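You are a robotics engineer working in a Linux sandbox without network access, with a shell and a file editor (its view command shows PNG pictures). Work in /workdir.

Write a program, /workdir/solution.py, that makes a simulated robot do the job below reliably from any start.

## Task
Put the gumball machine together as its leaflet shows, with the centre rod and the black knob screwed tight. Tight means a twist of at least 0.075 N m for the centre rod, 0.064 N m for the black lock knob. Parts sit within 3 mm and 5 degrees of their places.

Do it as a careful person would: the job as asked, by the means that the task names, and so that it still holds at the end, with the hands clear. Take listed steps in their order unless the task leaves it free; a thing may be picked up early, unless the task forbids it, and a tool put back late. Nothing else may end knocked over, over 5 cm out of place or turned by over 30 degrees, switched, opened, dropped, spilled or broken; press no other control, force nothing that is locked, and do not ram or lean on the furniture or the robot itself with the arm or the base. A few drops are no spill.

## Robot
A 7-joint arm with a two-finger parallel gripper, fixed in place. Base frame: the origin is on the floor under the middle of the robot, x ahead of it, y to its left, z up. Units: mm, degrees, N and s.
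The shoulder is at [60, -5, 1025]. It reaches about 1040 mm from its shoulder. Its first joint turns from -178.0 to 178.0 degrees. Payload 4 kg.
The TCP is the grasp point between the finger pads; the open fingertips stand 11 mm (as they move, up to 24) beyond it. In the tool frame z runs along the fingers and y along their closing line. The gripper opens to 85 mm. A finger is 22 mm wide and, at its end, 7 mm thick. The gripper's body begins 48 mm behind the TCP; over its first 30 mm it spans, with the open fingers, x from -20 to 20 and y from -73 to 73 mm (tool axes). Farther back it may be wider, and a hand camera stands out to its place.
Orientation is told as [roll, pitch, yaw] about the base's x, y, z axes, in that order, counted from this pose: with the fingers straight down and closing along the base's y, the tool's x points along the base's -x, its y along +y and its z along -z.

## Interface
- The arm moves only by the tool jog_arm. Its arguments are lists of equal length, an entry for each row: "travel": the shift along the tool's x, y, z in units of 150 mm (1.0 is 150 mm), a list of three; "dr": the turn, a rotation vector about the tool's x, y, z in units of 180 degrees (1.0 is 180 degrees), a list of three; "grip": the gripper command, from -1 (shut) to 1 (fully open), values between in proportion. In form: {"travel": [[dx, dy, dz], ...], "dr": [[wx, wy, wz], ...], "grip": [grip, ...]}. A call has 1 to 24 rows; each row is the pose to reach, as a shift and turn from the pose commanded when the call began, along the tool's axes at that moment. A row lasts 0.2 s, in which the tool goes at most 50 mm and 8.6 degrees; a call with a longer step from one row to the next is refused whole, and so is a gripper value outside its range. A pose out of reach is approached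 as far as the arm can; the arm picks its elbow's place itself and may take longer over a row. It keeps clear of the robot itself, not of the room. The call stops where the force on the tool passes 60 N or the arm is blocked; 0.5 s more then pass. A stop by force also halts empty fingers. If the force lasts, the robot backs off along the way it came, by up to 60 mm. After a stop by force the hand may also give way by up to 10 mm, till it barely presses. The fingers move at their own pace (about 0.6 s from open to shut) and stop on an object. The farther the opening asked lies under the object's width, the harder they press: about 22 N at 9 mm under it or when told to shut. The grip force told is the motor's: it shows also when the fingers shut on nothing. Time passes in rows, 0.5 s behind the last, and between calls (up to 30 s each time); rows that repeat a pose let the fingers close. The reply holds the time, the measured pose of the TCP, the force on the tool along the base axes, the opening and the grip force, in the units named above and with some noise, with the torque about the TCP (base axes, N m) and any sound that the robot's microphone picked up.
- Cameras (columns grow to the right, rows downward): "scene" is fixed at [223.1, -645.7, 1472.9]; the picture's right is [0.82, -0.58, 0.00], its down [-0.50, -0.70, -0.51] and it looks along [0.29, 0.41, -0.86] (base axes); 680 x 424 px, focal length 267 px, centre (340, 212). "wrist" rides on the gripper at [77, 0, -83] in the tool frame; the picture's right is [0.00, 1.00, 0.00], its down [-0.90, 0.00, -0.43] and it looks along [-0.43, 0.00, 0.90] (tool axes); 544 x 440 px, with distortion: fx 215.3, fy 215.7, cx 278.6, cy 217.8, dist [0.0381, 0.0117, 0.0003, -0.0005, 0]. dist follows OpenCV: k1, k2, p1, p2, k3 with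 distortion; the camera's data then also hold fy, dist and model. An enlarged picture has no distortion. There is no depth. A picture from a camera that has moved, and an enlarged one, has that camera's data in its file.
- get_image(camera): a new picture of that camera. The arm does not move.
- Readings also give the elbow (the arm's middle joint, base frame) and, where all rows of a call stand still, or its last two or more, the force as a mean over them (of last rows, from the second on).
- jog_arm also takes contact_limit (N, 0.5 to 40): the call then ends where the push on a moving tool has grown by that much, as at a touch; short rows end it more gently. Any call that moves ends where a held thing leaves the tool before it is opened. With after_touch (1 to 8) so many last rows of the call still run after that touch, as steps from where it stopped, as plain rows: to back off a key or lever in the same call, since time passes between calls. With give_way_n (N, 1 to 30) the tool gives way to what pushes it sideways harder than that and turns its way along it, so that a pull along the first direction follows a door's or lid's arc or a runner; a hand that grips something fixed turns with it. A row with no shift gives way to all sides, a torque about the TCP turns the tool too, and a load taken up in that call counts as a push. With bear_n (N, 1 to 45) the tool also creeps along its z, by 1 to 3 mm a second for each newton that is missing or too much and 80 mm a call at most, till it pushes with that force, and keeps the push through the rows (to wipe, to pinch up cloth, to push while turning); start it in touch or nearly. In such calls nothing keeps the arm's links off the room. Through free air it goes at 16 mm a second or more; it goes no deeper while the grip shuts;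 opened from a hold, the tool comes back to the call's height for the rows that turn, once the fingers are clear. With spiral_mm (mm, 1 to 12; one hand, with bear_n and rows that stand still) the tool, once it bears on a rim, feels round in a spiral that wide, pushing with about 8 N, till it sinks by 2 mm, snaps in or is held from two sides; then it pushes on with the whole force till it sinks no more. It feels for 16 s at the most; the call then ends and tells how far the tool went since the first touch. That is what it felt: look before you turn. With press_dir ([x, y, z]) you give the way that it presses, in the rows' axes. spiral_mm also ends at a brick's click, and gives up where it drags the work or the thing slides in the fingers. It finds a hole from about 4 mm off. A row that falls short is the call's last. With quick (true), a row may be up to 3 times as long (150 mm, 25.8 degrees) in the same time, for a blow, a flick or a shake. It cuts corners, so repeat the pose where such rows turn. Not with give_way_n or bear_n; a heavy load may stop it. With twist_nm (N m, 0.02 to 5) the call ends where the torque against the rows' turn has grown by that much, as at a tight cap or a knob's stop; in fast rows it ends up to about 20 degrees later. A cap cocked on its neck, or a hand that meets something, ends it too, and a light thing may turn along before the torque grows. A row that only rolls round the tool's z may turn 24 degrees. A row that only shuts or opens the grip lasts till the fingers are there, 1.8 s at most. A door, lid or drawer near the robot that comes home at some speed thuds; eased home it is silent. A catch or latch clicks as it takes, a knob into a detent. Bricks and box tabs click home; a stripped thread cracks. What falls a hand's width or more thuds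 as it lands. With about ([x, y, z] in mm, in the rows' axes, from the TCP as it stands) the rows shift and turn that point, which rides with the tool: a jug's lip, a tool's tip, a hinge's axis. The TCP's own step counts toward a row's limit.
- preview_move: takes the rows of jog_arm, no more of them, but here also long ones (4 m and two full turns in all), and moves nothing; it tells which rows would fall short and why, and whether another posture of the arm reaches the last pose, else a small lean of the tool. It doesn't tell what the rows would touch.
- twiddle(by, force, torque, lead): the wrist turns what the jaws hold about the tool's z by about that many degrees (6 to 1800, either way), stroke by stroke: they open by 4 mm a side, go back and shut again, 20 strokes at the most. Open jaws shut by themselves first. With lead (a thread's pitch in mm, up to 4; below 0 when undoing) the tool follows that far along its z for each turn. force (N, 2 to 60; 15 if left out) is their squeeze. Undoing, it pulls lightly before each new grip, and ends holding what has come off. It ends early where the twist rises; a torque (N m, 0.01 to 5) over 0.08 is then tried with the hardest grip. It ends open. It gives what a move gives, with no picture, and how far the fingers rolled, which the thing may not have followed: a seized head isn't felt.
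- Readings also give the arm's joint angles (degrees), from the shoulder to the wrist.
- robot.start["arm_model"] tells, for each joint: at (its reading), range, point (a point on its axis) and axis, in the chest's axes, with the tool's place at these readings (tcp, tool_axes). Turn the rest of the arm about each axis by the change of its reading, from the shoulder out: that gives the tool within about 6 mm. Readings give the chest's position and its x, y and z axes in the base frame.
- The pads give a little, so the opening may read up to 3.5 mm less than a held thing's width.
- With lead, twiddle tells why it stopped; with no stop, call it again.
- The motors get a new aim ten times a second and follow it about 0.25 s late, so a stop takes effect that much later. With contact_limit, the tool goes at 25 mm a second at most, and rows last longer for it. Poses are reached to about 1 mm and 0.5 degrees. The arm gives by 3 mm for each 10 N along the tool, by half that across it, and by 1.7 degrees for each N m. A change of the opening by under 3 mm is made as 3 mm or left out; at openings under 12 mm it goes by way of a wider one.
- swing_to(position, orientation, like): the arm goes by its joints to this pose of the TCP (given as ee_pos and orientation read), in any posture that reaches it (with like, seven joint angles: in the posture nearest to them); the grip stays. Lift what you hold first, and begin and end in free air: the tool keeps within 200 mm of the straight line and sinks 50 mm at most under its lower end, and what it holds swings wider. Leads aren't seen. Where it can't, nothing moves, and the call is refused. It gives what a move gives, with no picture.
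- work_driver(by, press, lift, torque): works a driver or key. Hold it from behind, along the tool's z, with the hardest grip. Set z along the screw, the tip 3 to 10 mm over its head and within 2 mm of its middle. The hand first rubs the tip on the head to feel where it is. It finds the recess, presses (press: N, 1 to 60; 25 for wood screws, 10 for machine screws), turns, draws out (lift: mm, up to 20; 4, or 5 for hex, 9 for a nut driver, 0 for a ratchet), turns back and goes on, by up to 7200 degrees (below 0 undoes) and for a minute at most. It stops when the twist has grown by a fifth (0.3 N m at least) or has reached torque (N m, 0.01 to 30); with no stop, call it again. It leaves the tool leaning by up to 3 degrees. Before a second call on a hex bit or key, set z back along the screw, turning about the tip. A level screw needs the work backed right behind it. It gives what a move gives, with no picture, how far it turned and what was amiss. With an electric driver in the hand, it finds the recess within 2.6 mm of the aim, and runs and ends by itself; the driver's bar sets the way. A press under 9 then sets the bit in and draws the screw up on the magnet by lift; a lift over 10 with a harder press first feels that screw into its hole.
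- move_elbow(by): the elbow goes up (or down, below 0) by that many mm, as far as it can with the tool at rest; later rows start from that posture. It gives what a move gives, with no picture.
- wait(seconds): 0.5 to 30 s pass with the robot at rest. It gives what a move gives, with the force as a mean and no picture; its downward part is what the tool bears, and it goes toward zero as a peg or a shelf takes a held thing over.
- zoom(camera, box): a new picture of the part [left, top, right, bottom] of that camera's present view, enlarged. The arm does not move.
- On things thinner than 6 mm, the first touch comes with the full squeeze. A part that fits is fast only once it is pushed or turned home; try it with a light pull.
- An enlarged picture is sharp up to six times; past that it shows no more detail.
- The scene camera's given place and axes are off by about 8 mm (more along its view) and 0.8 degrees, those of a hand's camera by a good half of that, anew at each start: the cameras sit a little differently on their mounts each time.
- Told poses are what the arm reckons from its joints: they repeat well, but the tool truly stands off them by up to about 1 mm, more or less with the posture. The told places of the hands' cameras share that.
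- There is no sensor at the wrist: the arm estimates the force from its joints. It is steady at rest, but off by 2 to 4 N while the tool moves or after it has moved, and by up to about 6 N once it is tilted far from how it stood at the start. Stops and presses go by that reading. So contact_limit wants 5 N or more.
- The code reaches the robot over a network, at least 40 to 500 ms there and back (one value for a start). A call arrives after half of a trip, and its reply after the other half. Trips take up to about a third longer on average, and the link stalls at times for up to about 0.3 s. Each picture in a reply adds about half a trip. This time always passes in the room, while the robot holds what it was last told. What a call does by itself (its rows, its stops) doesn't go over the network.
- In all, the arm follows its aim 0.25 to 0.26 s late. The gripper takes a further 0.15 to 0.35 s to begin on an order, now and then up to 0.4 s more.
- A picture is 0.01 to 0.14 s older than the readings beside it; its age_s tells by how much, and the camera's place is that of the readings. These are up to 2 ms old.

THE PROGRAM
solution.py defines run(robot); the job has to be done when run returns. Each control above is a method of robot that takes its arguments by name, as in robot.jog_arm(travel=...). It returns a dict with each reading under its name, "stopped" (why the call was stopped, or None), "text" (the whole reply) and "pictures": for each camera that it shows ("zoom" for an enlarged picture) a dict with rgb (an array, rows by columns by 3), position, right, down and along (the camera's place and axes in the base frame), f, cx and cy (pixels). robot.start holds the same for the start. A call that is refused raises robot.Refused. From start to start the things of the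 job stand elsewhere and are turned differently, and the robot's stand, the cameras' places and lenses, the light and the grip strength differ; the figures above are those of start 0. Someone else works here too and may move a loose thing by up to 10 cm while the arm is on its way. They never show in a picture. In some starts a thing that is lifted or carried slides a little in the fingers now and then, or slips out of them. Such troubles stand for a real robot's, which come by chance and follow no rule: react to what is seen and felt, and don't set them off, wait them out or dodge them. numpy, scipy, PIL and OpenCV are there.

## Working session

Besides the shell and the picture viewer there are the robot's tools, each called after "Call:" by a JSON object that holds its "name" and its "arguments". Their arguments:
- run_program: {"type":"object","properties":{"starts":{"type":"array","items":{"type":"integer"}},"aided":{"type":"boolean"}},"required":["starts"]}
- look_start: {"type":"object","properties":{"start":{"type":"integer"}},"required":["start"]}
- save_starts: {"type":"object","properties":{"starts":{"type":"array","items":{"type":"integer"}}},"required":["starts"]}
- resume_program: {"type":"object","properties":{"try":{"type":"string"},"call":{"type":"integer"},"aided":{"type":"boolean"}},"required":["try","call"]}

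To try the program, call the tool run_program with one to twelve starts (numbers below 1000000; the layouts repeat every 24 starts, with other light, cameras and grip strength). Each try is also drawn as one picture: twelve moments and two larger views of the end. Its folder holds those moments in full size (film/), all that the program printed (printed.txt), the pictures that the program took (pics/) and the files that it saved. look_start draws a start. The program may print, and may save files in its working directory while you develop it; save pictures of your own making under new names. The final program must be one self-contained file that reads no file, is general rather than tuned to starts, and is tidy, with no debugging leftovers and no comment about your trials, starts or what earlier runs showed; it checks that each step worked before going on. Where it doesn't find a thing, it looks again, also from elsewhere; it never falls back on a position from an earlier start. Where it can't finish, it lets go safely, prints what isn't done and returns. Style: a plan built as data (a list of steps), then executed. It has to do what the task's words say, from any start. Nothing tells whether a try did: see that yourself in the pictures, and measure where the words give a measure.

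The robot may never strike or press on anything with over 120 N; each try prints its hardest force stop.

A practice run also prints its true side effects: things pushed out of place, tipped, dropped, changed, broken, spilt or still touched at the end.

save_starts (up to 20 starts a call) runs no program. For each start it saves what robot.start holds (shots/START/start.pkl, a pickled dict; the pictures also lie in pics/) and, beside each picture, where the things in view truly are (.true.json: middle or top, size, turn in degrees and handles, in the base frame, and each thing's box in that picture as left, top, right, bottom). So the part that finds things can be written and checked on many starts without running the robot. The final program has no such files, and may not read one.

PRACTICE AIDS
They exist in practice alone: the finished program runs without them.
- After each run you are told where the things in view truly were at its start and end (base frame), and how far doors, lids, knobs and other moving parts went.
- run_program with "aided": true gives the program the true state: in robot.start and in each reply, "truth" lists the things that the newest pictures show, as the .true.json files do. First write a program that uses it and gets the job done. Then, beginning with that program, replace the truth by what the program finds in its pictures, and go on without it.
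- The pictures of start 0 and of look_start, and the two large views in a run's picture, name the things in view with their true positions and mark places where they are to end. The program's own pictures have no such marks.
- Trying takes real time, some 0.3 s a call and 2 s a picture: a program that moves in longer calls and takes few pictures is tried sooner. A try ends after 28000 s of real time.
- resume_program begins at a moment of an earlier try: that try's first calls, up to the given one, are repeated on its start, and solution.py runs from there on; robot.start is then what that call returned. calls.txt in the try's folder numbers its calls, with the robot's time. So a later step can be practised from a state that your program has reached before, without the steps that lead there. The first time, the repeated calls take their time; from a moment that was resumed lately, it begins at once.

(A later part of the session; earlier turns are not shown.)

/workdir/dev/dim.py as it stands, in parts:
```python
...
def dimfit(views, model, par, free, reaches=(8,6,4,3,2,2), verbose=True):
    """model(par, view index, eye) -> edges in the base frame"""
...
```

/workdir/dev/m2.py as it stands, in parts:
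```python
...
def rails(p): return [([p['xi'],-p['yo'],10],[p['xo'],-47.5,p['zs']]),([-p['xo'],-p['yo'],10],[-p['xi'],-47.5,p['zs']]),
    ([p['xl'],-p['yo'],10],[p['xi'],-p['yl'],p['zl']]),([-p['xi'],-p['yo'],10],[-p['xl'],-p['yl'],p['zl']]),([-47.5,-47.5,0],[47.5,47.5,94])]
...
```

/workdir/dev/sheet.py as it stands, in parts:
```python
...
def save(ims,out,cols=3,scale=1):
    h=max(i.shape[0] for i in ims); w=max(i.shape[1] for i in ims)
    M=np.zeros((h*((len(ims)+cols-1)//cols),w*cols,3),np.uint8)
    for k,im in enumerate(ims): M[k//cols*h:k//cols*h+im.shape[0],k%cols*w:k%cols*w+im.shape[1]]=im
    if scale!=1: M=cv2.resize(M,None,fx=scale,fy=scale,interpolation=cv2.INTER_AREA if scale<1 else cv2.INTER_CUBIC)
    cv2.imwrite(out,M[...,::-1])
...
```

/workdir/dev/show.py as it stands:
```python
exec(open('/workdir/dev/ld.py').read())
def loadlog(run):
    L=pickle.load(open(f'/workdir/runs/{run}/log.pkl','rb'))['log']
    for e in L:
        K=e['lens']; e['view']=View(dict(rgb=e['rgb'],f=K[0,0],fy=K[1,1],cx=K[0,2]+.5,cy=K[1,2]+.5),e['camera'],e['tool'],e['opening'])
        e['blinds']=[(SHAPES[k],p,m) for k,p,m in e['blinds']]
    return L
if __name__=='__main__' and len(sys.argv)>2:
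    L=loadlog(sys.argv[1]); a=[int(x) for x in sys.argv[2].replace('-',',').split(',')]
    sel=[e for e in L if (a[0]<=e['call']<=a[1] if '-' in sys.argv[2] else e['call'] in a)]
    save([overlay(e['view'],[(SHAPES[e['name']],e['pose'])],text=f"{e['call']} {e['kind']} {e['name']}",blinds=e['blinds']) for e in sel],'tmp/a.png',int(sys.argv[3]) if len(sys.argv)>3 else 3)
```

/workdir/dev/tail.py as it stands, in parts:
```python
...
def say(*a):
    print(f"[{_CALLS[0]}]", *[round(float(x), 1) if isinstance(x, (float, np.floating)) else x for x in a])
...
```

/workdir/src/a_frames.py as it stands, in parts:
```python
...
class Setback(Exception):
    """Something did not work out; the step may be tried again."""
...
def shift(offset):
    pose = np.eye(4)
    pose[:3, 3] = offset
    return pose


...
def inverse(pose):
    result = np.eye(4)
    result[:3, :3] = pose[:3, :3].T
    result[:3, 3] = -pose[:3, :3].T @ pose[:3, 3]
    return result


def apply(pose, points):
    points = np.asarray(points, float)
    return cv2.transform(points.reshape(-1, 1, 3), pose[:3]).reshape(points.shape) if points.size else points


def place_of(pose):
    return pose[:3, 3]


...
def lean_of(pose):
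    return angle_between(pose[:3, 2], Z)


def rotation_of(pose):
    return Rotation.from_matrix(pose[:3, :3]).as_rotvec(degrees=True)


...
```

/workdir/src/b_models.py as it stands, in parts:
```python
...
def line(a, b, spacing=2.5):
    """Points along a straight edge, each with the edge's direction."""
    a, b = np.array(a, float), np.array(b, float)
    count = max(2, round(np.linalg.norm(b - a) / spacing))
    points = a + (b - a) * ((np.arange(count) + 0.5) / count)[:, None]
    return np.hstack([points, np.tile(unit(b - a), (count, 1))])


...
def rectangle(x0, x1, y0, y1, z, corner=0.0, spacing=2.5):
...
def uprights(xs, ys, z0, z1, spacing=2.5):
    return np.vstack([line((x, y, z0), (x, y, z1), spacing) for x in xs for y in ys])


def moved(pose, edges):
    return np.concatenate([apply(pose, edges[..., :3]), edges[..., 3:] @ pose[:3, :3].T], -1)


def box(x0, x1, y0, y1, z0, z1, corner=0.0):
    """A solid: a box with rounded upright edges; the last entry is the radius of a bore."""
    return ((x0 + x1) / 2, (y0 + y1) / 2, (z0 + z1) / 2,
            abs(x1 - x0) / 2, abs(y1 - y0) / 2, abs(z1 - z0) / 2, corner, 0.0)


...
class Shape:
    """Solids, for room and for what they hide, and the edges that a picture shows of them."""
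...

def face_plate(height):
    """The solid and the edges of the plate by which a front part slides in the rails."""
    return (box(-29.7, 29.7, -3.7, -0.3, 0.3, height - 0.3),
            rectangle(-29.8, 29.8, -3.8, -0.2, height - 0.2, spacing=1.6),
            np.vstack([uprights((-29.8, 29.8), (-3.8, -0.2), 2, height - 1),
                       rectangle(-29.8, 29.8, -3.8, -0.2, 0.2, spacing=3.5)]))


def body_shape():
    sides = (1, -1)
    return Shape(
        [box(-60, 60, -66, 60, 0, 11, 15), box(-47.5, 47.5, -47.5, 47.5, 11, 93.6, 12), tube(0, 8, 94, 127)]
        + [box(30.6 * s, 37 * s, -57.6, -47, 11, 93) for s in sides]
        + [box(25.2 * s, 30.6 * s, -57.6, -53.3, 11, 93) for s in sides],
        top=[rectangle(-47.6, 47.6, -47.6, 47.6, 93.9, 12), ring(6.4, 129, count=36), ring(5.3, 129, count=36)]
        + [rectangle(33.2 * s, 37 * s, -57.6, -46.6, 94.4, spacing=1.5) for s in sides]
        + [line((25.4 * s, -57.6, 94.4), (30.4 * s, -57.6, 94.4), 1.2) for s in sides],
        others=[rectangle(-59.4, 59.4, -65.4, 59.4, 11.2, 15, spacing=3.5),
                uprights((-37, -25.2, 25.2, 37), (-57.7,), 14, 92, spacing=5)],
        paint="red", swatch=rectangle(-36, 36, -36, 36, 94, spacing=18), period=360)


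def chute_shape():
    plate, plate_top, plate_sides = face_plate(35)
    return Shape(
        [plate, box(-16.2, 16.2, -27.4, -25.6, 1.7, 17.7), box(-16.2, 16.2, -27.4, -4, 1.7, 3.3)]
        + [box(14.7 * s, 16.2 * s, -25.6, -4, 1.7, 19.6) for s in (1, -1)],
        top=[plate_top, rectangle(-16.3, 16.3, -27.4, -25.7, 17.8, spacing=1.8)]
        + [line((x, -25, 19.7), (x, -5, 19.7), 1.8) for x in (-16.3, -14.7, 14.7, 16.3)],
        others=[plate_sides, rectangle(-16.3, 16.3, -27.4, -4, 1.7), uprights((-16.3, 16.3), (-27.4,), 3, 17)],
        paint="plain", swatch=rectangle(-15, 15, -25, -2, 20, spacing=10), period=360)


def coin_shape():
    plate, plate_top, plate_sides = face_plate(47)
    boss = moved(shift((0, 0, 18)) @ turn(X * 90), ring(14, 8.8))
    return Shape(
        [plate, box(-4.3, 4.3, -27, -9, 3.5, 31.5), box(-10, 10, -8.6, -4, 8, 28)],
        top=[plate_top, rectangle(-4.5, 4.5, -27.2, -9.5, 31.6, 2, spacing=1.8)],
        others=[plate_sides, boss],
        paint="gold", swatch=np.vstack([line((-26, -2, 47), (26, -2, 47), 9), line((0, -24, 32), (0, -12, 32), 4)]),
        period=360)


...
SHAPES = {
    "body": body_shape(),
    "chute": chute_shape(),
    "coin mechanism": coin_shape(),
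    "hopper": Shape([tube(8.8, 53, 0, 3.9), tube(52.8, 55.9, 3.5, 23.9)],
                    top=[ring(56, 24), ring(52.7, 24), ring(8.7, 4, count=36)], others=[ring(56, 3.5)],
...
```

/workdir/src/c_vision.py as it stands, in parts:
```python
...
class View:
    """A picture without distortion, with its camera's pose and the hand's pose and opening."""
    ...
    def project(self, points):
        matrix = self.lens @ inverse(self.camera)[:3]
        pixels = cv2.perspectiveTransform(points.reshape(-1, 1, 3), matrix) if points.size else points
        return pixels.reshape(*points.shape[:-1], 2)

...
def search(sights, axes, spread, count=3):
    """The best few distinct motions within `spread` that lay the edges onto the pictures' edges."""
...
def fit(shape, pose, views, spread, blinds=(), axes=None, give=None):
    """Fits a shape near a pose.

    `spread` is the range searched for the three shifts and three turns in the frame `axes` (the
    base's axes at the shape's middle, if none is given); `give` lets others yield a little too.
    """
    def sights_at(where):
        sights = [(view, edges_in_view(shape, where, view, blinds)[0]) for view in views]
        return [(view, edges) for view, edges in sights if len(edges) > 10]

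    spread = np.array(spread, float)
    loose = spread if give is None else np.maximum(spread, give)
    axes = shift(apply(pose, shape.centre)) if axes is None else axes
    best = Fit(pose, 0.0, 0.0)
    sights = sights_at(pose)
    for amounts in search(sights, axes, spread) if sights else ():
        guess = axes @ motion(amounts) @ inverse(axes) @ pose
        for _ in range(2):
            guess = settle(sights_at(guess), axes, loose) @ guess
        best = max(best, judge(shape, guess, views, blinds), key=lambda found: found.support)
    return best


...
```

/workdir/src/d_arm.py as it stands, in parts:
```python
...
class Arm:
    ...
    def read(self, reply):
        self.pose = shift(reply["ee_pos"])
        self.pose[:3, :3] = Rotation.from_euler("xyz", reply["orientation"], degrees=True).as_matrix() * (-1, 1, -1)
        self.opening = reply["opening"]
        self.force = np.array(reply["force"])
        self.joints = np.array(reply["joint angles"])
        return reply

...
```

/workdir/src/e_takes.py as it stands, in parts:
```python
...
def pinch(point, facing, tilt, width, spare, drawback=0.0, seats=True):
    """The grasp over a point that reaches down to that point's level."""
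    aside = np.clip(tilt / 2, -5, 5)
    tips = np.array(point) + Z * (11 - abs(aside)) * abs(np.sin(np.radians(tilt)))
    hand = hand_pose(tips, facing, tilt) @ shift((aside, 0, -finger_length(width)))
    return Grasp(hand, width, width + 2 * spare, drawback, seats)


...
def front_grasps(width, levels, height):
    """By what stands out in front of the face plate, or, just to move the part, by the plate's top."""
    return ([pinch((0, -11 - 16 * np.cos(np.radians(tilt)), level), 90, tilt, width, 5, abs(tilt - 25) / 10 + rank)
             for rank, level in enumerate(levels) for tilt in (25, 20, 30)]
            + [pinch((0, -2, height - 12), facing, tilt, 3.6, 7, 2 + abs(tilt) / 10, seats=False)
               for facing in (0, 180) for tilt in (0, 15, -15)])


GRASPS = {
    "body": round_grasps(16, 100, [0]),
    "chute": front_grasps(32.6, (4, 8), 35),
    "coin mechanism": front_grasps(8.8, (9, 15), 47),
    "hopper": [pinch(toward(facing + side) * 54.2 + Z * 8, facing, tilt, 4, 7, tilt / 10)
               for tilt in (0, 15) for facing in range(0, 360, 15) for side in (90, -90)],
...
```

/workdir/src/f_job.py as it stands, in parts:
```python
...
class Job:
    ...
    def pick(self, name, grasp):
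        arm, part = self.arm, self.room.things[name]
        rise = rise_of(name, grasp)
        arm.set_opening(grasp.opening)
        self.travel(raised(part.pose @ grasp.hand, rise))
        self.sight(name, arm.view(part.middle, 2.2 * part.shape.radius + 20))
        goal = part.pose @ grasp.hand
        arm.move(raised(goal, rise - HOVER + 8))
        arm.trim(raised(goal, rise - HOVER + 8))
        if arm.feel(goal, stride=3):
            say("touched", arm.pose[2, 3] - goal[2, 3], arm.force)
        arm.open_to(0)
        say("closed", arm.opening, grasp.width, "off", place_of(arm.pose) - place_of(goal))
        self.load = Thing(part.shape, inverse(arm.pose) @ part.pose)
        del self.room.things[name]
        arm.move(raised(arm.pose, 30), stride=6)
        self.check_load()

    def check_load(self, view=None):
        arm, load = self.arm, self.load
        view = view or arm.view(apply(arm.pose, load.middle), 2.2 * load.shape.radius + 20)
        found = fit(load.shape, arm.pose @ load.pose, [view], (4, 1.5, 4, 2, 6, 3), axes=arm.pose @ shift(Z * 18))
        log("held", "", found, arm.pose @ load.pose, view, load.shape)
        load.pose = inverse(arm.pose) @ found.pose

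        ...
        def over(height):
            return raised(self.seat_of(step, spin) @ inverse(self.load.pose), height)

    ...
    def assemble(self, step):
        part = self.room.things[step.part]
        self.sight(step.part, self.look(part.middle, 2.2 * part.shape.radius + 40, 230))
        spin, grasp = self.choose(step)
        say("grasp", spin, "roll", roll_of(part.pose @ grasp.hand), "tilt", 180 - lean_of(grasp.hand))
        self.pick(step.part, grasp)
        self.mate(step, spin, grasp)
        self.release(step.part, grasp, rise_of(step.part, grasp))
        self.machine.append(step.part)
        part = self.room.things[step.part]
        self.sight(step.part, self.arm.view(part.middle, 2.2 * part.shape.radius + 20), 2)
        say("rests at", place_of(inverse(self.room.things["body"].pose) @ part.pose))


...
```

View /workdir/tmp/a.png

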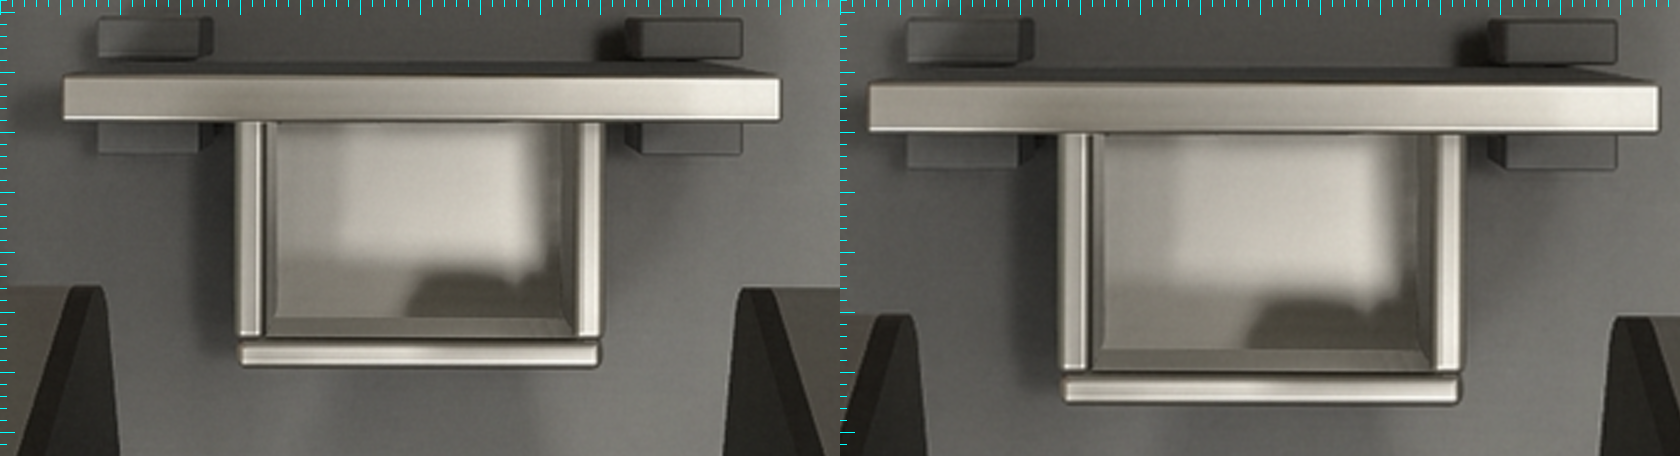

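```bash
cd /workdir && python3 - <<'E'
s=open('src/b_models.py').read()
a=s.index("def face_plate"); b=s.index("def body_shape")
s=s[:a]+'''def face_plate(height):
    """The solid and the edges of the plate by which a front part slides in the rails."""
    top = ([line((-28, y, height - 0.2), (28, y, height - 0.2), 2.5) for y in (-3.8, -0.2)]
           + [line((x, -2.8, height - 0.2), (x, -1.2, height - 0.2), 0.12) for x in (-29.8, 29.8)])
    return (box(-29.7, 29.7, -3.7, -0.3, 0.3, height - 0.3), np.vstack(top),
            np.vstack([uprights((-29.8, 29.8), (-3.8, -0.2), 2, height - 1, spacing=3.5),
                       rectangle(-29.8, 29.8, -3.8, -0.2, 0.2, spacing=3.5)]))


'''+s[b:]
a=s.index("def chute_shape"); b=s.index("def coin_shape")
s=s[:a]+'''def chute_shape():
    plate, plate_top, plate_sides = face_plate(35)
    return Shape(
        [plate, box(-16.4, 16.4, -27.5, -25.6, 1.9, 17.6), box(-16.4, 16.4, -27.5, -4, 1.9, 3.3)]
        + [box(14.8 * s, 16.4 * s, -25.6, -4, 1.9, 19.5) for s in (1, -1)],
        top=[plate_top, line((-15.5, -27.7, 17.8), (15.5, -27.7, 17.8), 1.8)]
        + [line((x, -24.5, 19.7), (x, -5.5, 19.7), 1.8) for x in (-16.55, -14.65, 14.65, 16.55)],
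        others=[plate_sides, rectangle(-16.6, 16.6, -27.7, -4, 1.7, spacing=3.5),
                uprights((-16.6, 16.6), (-27.7,), 3, 17, spacing=3.5)],
        paint="plain", swatch=rectangle(-15, 15, -25, -2, 20, spacing=10), period=360)


'''+s[b:]
open('src/b_models.py','w').write(s)
s=open('src/c_vision.py').read()
s=s.replace('''    for amounts in search(sights, axes, spread) if sights else ():''','''    for amounts in [np.zeros(6), *search(sights, axes, spread)] if sights else ():''')
open('src/c_vision.py','w').write(s)
s=open('src/e_takes.py').read()
s=s.replace("abs(tilt - 25) / 10 + rank)","abs(tilt - 19) / 10 + rank)").replace("for tilt in (25, 20, 30)]","for tilt in (19, 14, 26)]").replace("front_grasps(32.6,","front_grasps(34,")
open('src/e_takes.py','w').write(s)
s=open('src/f_job.py').read()
s=s.replace("2.2 * part.shape.radius + 20","part.shape.radius + 95").replace("2.2 * load.shape.radius + 20","load.shape.radius + 95").replace("2.2 * part.shape.radius + 40","part.shape.radius + 140")
s=s.replace('''        self.check_load()
        say("part at", place_of(inverse(room.things["body"].pose) @ arm.pose @ self.load.pose))
''','''        self.check_load()
        say("part at", place_of(inverse(room.things["body"].pose) @ arm.pose @ self.load.pose))
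        if arm.pose[2, 3] - over(0)[2, 3] > 5:
            raise Setback("stuck")
''')
open('src/f_job.py','w').write(s)
E
cat > dev/t7.py <<'E'
exec(open('/workdir/dev/show.py').read().split("if __name__")[0])
L=loadlog('012_start2'); S=SHAPES['chute']
def half(v,k=.55):
    K=v.lens; rgb=cv2.resize(v.rgb,None,fx=k,fy=k,interpolation=cv2.INTER_AREA)
    return View(dict(rgb=rgb,f=K[0,0]*k,fy=K[1,1]*k,cx=(K[0,2]+.5)*k,cy=(K[1,2]+.5)*k),v.camera,v.tool,v.opening)
e={x['call']:x for x in L}
P=e[33]['pose']
for k in (1,.55):
  f=fit(S,P,[half(e[35]['view'],k)],(5,5,4,8,0,7),axes=P@shift(S.centre),give=(0,0,0,1,1,0)); print(f.support,place_of(f.pose),rotation_of(inverse(P)@f.pose))
  for c in (43,47,54):
    v=half(e[c]['view'],k); G=v.tool@inverse(GRASPS['chute'][0].hand)@shift([0,0,0]); G=v.tool@inverse(pinch((0,-11-16*np.cos(np.radians(25)),4),90,25,32.6,5).hand)@shift(Z*4)
    f=fit(S,G,[v],(4,1.5,4,2,6,3),axes=v.tool@shift(Z*18)); H=inverse(v.tool)@f.pose; print(k,c,round(f.support,2),place_of(inverse(G)@f.pose),rotation_of(inverse(G)@f.pose))
E
python3 dev/t7.py; ./mk.sh dev/tail.py
```

```text
0.7934948166941895 [ 221.08 -485.59  744.18] [ 0.4   0.41 -0.05]
1 43 0.78 [-0.21  1.56  1.09] [ 2.31  0.4  -0.35]
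1 47 0.77 [0.28 1.58 0.91] [ 2.26 -0.58 -0.37]
1 54 0.77 [0.1 1.6 1. ] [ 2.4  -0.25 -0.35]
0.8021636343234615 [ 219.93 -484.43  743.89] [-2.21  0.27 -0.  ]
0.55 43 0.68 [0.03 1.67 0.98] [ 2.58 -0.09 -0.31]
0.55 47 0.67 [ 0.04 -1.94  0.67] [-3.41 -0.1  -0.33]
0.55 54 0.68 [-0.15 -1.97  0.8 ] [-3.43  0.26 -0.38]
1279 solution.py
```

Call:
{"name": "run_program", "arguments": {"starts": [2]}}

```text
start 2: the program ran to its end; ended at 277 s after 163 calls; force stops 0; side effects: none; picture: runs/013_start2/film.png
truly, at the start (base frame, mm): red machine body middle [376.0, -442.0, 804.0], turned -139.0 degrees; gumball chute middle [211.0, -476.0, 761.0], turned -137.0 degrees; coin mechanism middle [270.0, -538.0, 767.0], turned -137.0 degrees; red hopper middle [482.0, -206.0, 756.0], turned -133.0 degrees; white dosing wheel middle [235.0, -676.0, 755.0], turned -137.0 degrees; silver brush plate middle [149.0, -578.0, 751.0], turned -137.0 degrees; clear globe middle [611.0, -329.0, 796.0], turned -137.0 degrees; red globe lid middle [327.0, -584.0, 757.0], turned -34.0 degrees; centre rod middle [494.0, -374.0, 812.0], turned -133.0 degrees; black lock knob middle [369.0, -275.0, 753.0], turned 29.0 degrees; grey parts tray middle [238.0, -604.0, 748.0], turned -137.0 degrees; coin middle [-335.0, -573.0, 821.0], turned -9.0 degrees; coin middle [-361.0, -529.0, 823.0], turned 153.0 degrees
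truly, at the end (base frame, mm): red machine body middle [376.0, -442.0, 804.0], turned -139.0 degrees; red hopper middle [377.0, -445.0, 847.0], turned -168.0 degrees; white dosing wheel middle [378.0, -445.0, 850.0], turned -139.0 degrees; silver brush plate middle [378.0, -445.0, 856.0], turned -138.0 degrees; clear globe middle [611.0, -329.0, 796.0], turned -137.0 degrees; red globe lid middle [327.0, -584.0, 757.0], turned -34.0 degrees; centre rod middle [494.0, -374.0, 812.0], turned -133.0 degrees; black lock knob middle [369.0, -275.0, 753.0], turned 29.0 degrees; grey parts tray middle [520.0, -295.0, 749.0], turned -133.0 degrees; grey parts tray middle [238.0, -604.0, 748.0], turned -137.0 degrees; gumball machine leaflet middle [541.0, -720.0, 873.0], turned -136.0 degrees
0.6  0.6 -0. ] rot [0.  0.  0.8]
[74] held  sup 0.69 seen 0.97 d [-0.  -0.  -0.1] rot [0.3 0.1 0. ]
[81] down to -0.4 force [-2.5  1.8  1. ]
[82] held  sup 0.53 seen 0.97 d [ 1.2 -1.2 -0.3] rot [-2.7 -2.9 -0.2]
[82] part at [ -0.  -44.8  47.2]
[85] sight coin  sup 0.78 seen 0.74 d [-0.7  0.7  0.1] rot [-0.5  0.8 -0.5]
[85] rests at [  0.5 -45.8  47.3]
[85] == hopper
[87] sight hoppe sup 0.77 seen 1.00 d [ 0.6 -0.4 -0.3] rot [ 0.9 -2.1 -0. ]
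[87] grasp 105 roll 2.4 tilt 0.0
[89] sight hoppe sup 0.62 seen 0.86 d [0.1 0.5 0.2] rot [ 0.2 -0.2 -0. ]
[95] closed 5.5 4 off [-0.6  0.6 -0. ]
[97] held  sup 0.72 seen 0.76 d [ 0.  -0.6 -0.1] rot [-0.2  0.   1.1]
[99] mark body sup 0.62 seen 0.78 d [-0.4 -0.6 -0. ] rot [-0.   0.  -0.4]
[101] held  sup 0.62 seen 0.75 d [-0. -0.  0.] rot [-0.1  0.1  0. ]
[108] down to 0.8 force [-2.   1.5  1.7]
[109] held  sup 0.57 seen 0.76 d [ 0.   0.  -0.1] rot [0. 0. 0.]
[109] part at [-0.1  0.  95. ]
[112] sight hoppe sup 0.61 seen 0.80 d [-0.3 -0.2 -0.3] rot [-0.2  0.3  0. ]
[112] rests at [ 0.3 -0.  94.7]
[112] == dosing wheel
[114] sight dosin sup 0.80 seen 1.00 d [ 0.1 -0.4 -0.1] rot [ 0.  -0.1  0. ]
[114] grasp 240 roll 13.5 tilt 0.0
[116] sight dosin sup 0.76 seen 0.95 d [ 0.7  0.2 -0.5] rot [-0.   0.1  0. ]
[122] closed 28.8 30 off [-0.1 -0.4  1.3]
[124] held  sup 0.68 seen 0.84 d [ 0.3 -0.3  0.5] rot [-0.1 -0.  -0.1]
[126] mark body sup 0.67 seen 0.29 d [ 0.  -0.3  0. ] rot [-0.   0.  -0.7]
[128] held  sup 0.68 seen 0.84 d [ 0.  -0.   0.1] rot [-0. -0. -0.]
[135] down to 0.7 force [-2.2  0.2  2.3]
[136] held  sup 0.62 seen 0.84 d [ 0.  -0.   0.1] rot [ 0.2  0.1 -0. ]
[136] part at [-0.3  0.4 98.8]
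[139] sight dosin sup 0.67 seen 0.91 d [-0.1 -0.1  0. ] rot [-0.1 -0.   0.2]
[139] rests at [-0.2  0.5 98.8]
[139] == brush plate
[141] sight brush sup 0.79 seen 1.00 d [ 0.2 -0.5 -0.6] rot [-0.5  0.   0. ]
[141] grasp 0 roll 19.2 tilt 0.0
[143] sight brush sup 0.76 seen 0.95 d [ 0.1 -0.2 -0.7] rot [0.1 0.1 0.2]
[149] closed 39.6 41 off [ 0.1 -0.3  0.3]
[151] held  sup 0.65 seen 0.74 d [ 0.4 -0.2  0.6] rot [-0.  -0.1 -0.2]
[153] mark body sup 0.31 seen 0.28 d [ 0.1  0.  -0. ] rot [-0.  -0.   1.5]
[155] held  sup 0.66 seen 0.75 d [-0. -0. -0.] rot [0.1 0.  0.1]
[159] down to 0.9 force [-2.5 -0.2  0.9]
[160] held  sup 0.66 seen 0.75 d [-0.  0. -0.] rot [ 0.1  0.1 -0. ]
[160] part at [ -0.4   0.5 108.8]
[163] sight brush sup 0.69 seen 0.94 d [-0.3 -0.1  0.1] rot [0.  0.1 0.1]
[163] rests at [ -0.1   0.3 108.9]
real 312 cpu 34 MB 232
```

```bash
cd /workdir && head -24 runs/013_start2/printed.txt; python3 dev/show.py 013_start2 47-85 4
```

```text
[31] == chute
[33] sight chute sup 0.84 seen 1.00 d [ 0.5 -0.3 -1.5] rot [-0.  -0.2 -0.6]
[33] grasp 0 roll 32.7 tilt 19.0
[35] sight chute sup 0.80 seen 1.00 d [0.4 0.3 0.4] rot [-0.2 -0.1 -0.1]
[41] closed 34.1 34 off [-0.3 -0.  -0.2]
[43] held  sup 0.73 seen 1.00 d [ 0.2 -0.1  0.2] rot [-0.4  0.5 -0. ]
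[45] mark body sup 0.61 seen 0.91 d [-0.4 -0.1 -0. ] rot [-0.   0.  -0.1]
[47] held  sup 0.75 seen 0.99 d [-0.   0.1  0.1] rot [ 0.4  0.2 -0. ]
[54] down to -0.5 force [-2.7  0.9 -2. ]
[55] held  sup 0.10 seen 0.97 d [ 1.  -1.1  3.4] rot [-8.1 -1.5 -3.2]
[55] part at [  2.3 -44.2  16.9]
[58] sight chute sup 0.85 seen 0.47 d [-1.   1.  -4.2] rot [-1.8 -3.5  3.9]
[58] rests at [  0.9 -44.6  13.8]
[58] == coin mechanism
[60] sight coin  sup 0.66 seen 1.00 d [-0.5 -1.  -1.3] rot [ 0.3  0.2 -0.1]
[60] grasp 0 roll 26.5 tilt 19.0
[62] sight coin  sup 0.67 seen 1.00 d [-1.8  2.6  0.9] rot [ 5.6  4.4 -0. ]
[68] closed 10.1 8.8 off [ 0.2 -0.1 -0.2]
[70] held  sup 0.64 seen 0.97 d [ 2.3 -1.8 -0.6] rot [-5.6 -5.1 -0.7]
[72] mark body sup 0.54 seen 0.81 d [ 0.6  0.6 -0. ] rot [0.  0.  0.8]
[74] held  sup 0.69 seen 0.97 d [-0.  -0.  -0.1] rot [0.3 0.1 0. ]
[81] down to -0.4 force [-2.5  1.8  1. ]
[82] held  sup 0.53 seen 0.97 d [ 1.2 -1.2 -0.3] rot [-2.7 -2.9 -0.2]
[82] part at [ -0.  -44.8  47.2]
```

View /workdir/tmp/a.png

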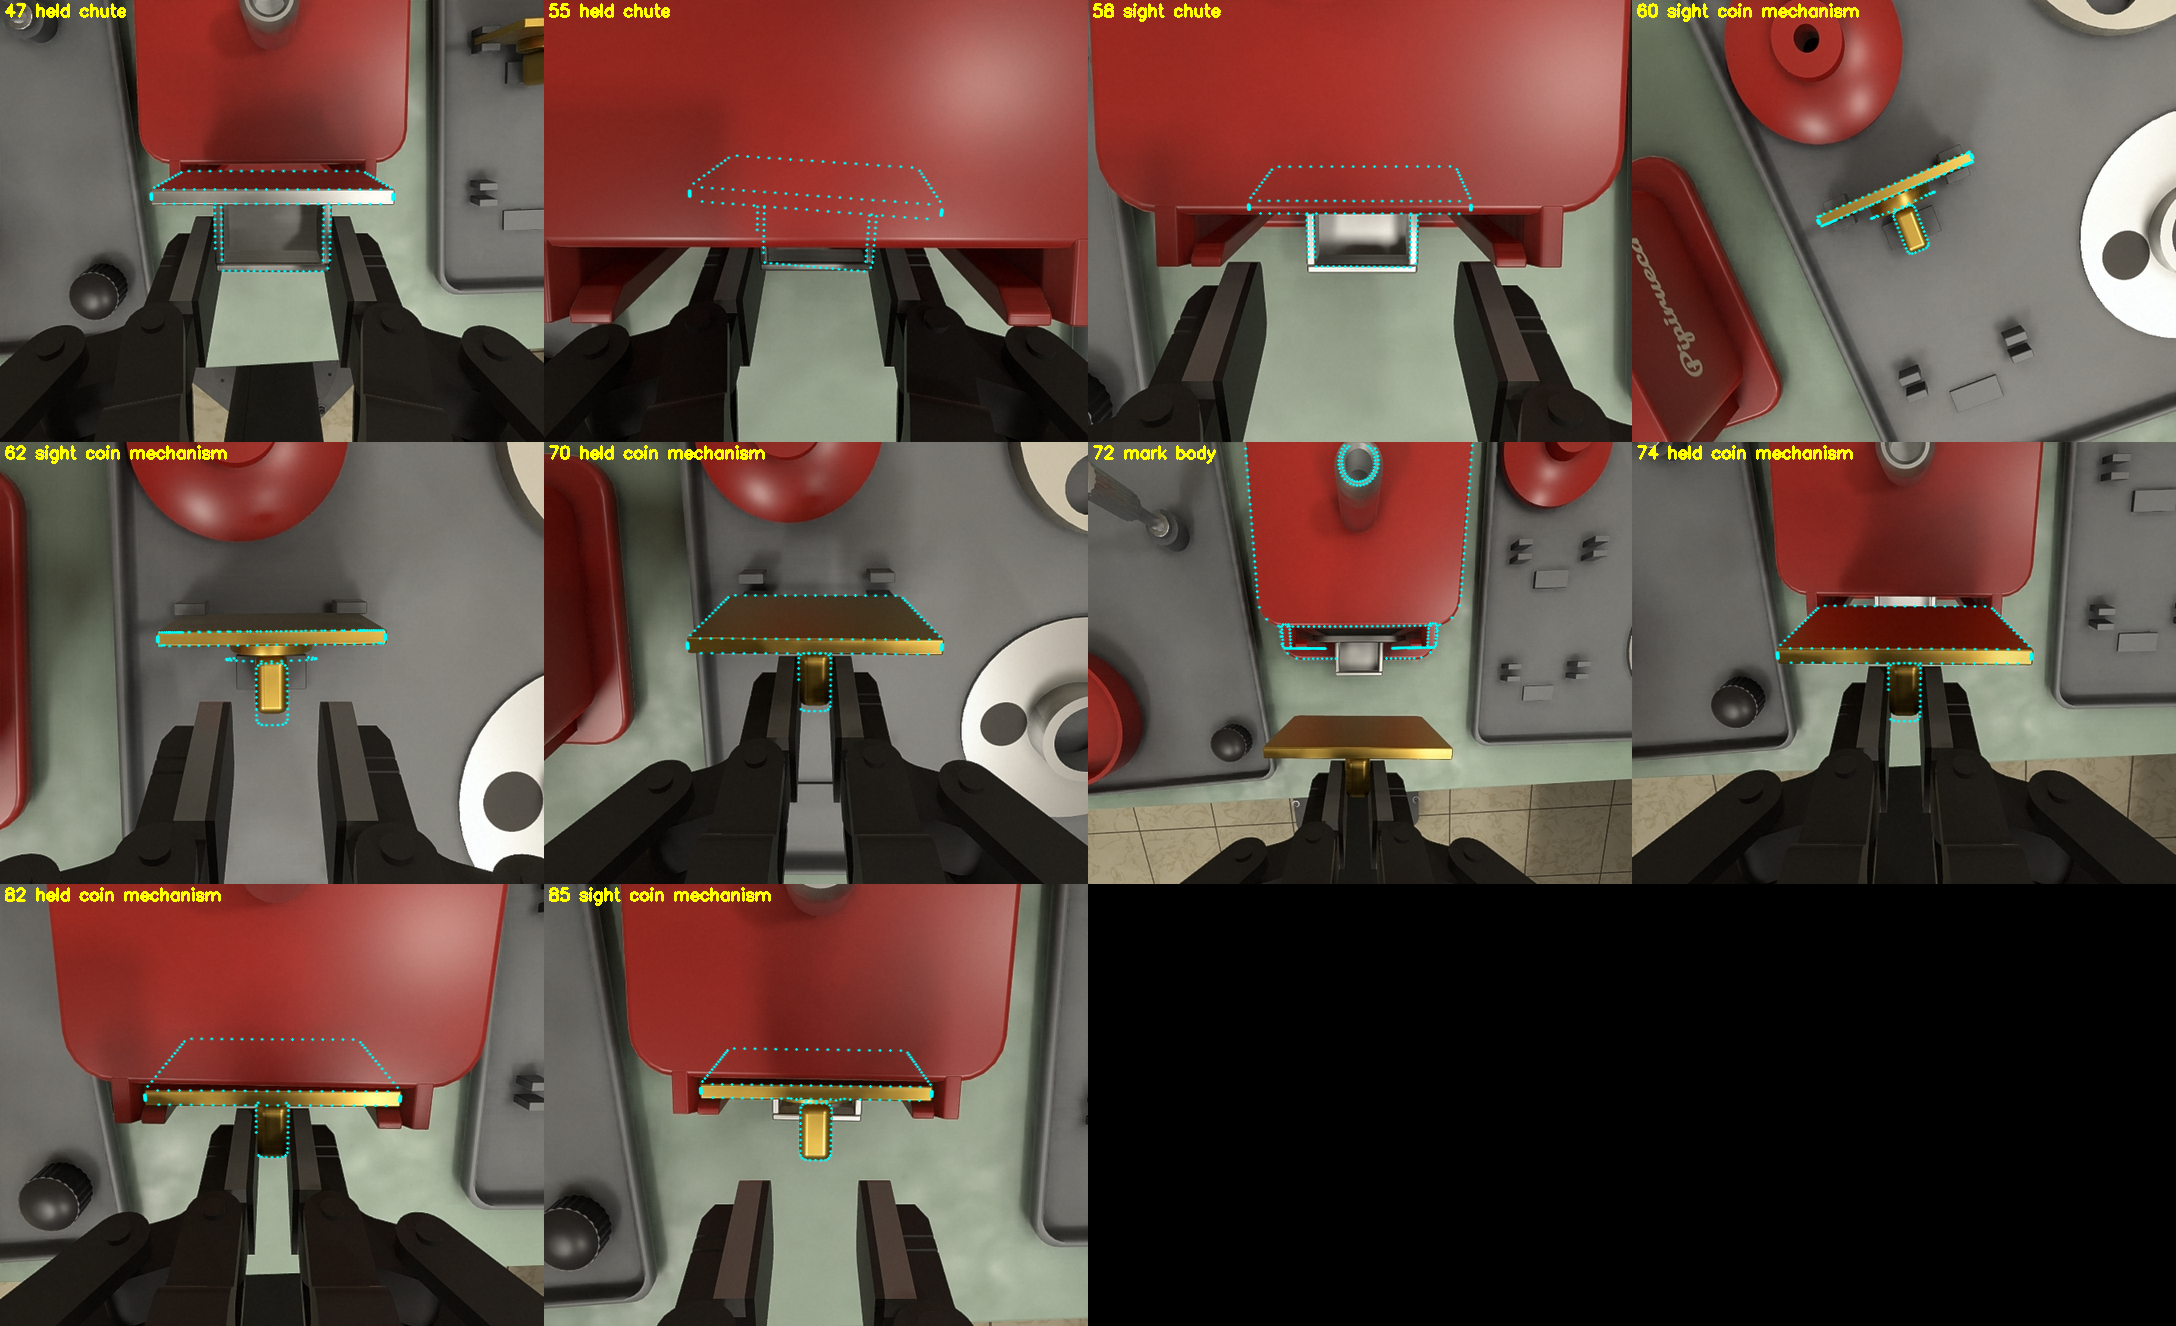

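```bash
cd /workdir && cat > dev/t7.py <<'E'
exec(open('/workdir/dev/show.py').read().split("if __name__")[0])
exec(open('/workdir/dev/dim.py').read())
L=loadlog('013_start2'); e={x['call']:x for x in L}
V=[e[c]['view'] for c in (60,62,70,74)]; P=[e[60]['pose'],e[60]['pose'],e[70]['pose'],e[74]['pose']]
S=SHAPES['coin mechanism']
P[0]=P[1]=fit(S,P[0],V[:2],(1,1,1,1,1,1)).pose; print(P[0][:3,3],lean_of(P[0]))
def model(p,i,eye):
    E=np.vstack([line((x,p['y0']+3,p['z']),(x,-12,p['z']),1) for x in (-p['w'],p['w'])]+[line((-2.5,p['y0'],p['z']),(2.5,p['y0'],p['z']),.4)]+([line((-4,p['yb'],p['zb']),(4,p['yb'],p['zb']),1)] if i<2 else []))
    return moved(P[i],E)
par=dimfit(V,model,dict(w=4.5,y0=-26,z=31.6,yb=-8.8,zb=32),['w','y0','yb'],reaches=(6,4,3,2))
ims=[]
for i,v in enumerate(V):
    g=np.mgrid[4:-32:-1/11,-20:20:1/11]; pts=np.dstack([g[1],g[0],np.full(g[0].shape,31.6)])
    im=cv2.remap(v.rgb,v.project(apply(P[i],pts)).astype(np.float32),None,cv2.INTER_CUBIC)
    for x in range(-20,20): cv2.line(im,((x+20)*11,0),((x+20)*11,14 if x%5==0 else 6),(0,255,255))
    for y in range(-32,5): cv2.line(im,(0,(4-y)*11),(14 if y%5==0 else 6,(4-y)*11),(0,255,255))
    ims.append(im)
save(ims,'tmp/a.png',4)
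E
python3 dev/t7.py
```

```text
[ 279.52 -547.73  743.81] 0.4995708819890072Traceback (most recent call last):
  File "/workdir/dev/t7.py", line 10, in <module>
    par=dimfit(V,model,dict(w=4.5,y0=-26,z=31.6,yb=-8.8,zb=32),['w','y0','yb'],reaches=(6,4,3,2))
  File "<string>", line 14, in dimfit
    return func(*args, **kwargs)
    result = trf(vector_fun.fun, vector_fun.jac, x0, f0, J0, lb, ub, ftol, xtol,
                 gtol, max_nfev, x_scale, loss_function, tr_solver,
                 tr_options.copy(), verbose, callback=callback_wrapped)
    return trf_no_bounds(
        fun, jac, x0, f0, J0, ftol, xtol, gtol, max_nfev, x_scale,
        loss_function, tr_solver, tr_options, verbose, callback=callback)
    f_new = fun(x_new)
    self._update_fun()
    ~~~~~~~~~~~~~~~~^^
    self.f = self.fun_wrapped(xp_copy(self.x))
             ~~~~~~~~~~~~~~~~^^^^^^^^^^^^^^^^^
    return np.atleast_1d(self.fun(x))
                         ~~~~~~~~^^^
    return self.f(x, *self.args, **self.kwargs)
           ~~~~~~^^^^^^^^^^^^^^^^^^^^^^^^^^^^^^
  File "<string>", line 13, in res
ValueError: operands could not be broadcast together with shapes (40,2) (42,2) 
```

View /workdir/tmp/a.png

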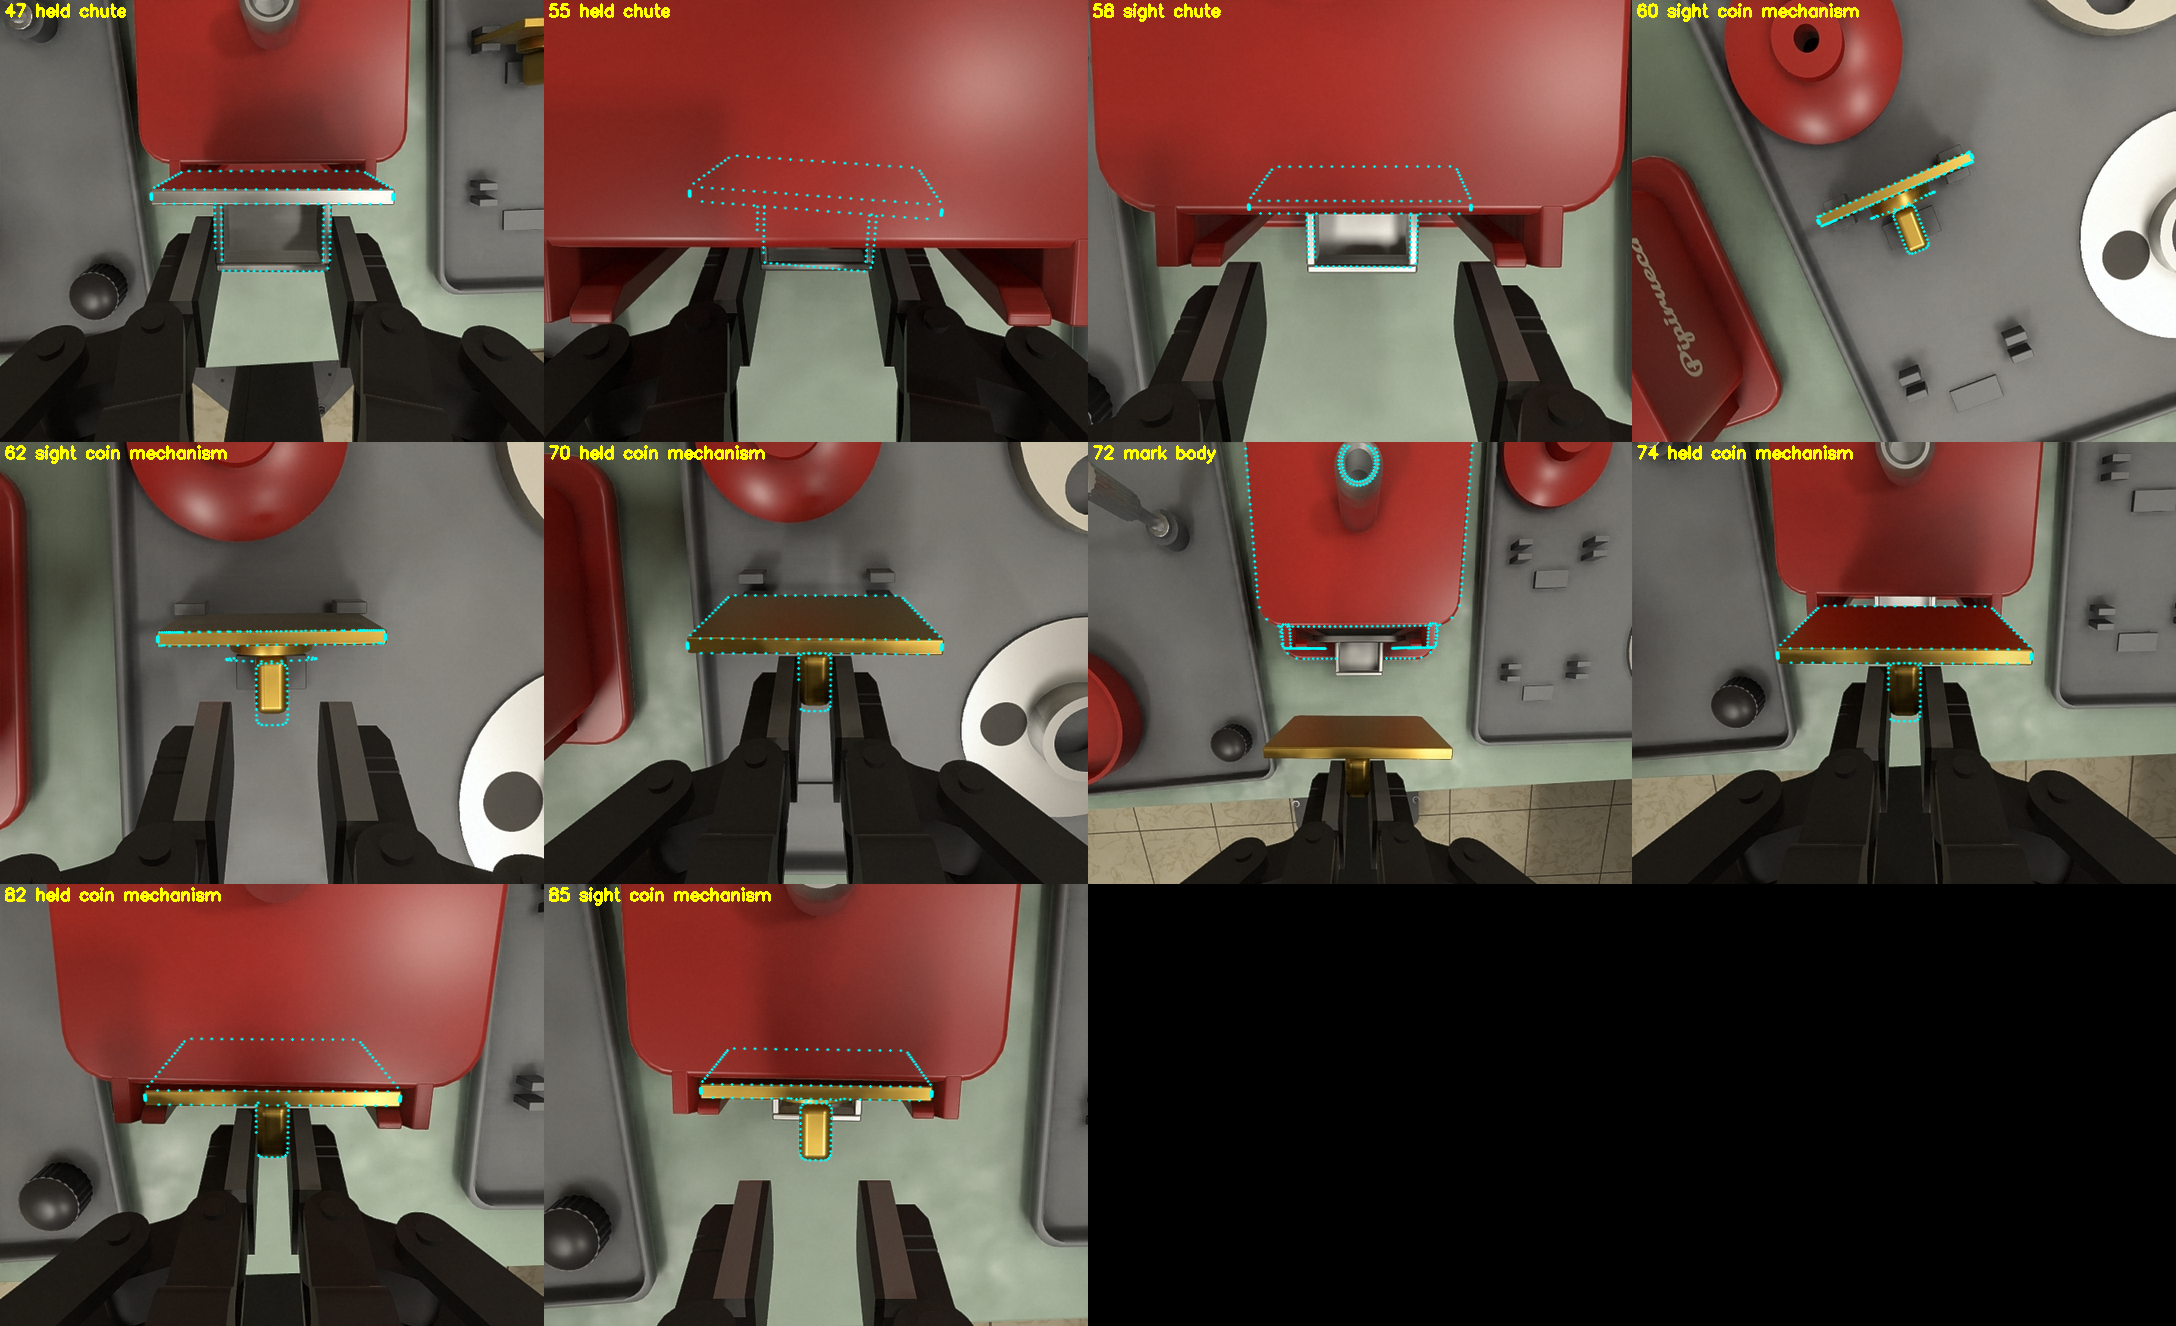

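```bash
cd /workdir && sed -i "s/line((x,p\['y0'\]+3,p\['z'\]),(x,-12,p\['z'\]),1)/line((x,-23,p['z']),(x,-12,p['z']),1)/; s/(2.5,p\['y0'\],p\['z'\]),.4)/(2.5,p['y0'],p['z']),.41)/" dev/t7.py && rm tmp/a.png && python3 dev/t7.py
```

```text
[ 279.52 -547.73  743.81] 0.4995708819890072
{'w': 4.68, 'y0': -25.38, 'yb': -9.31} med 0.51
```

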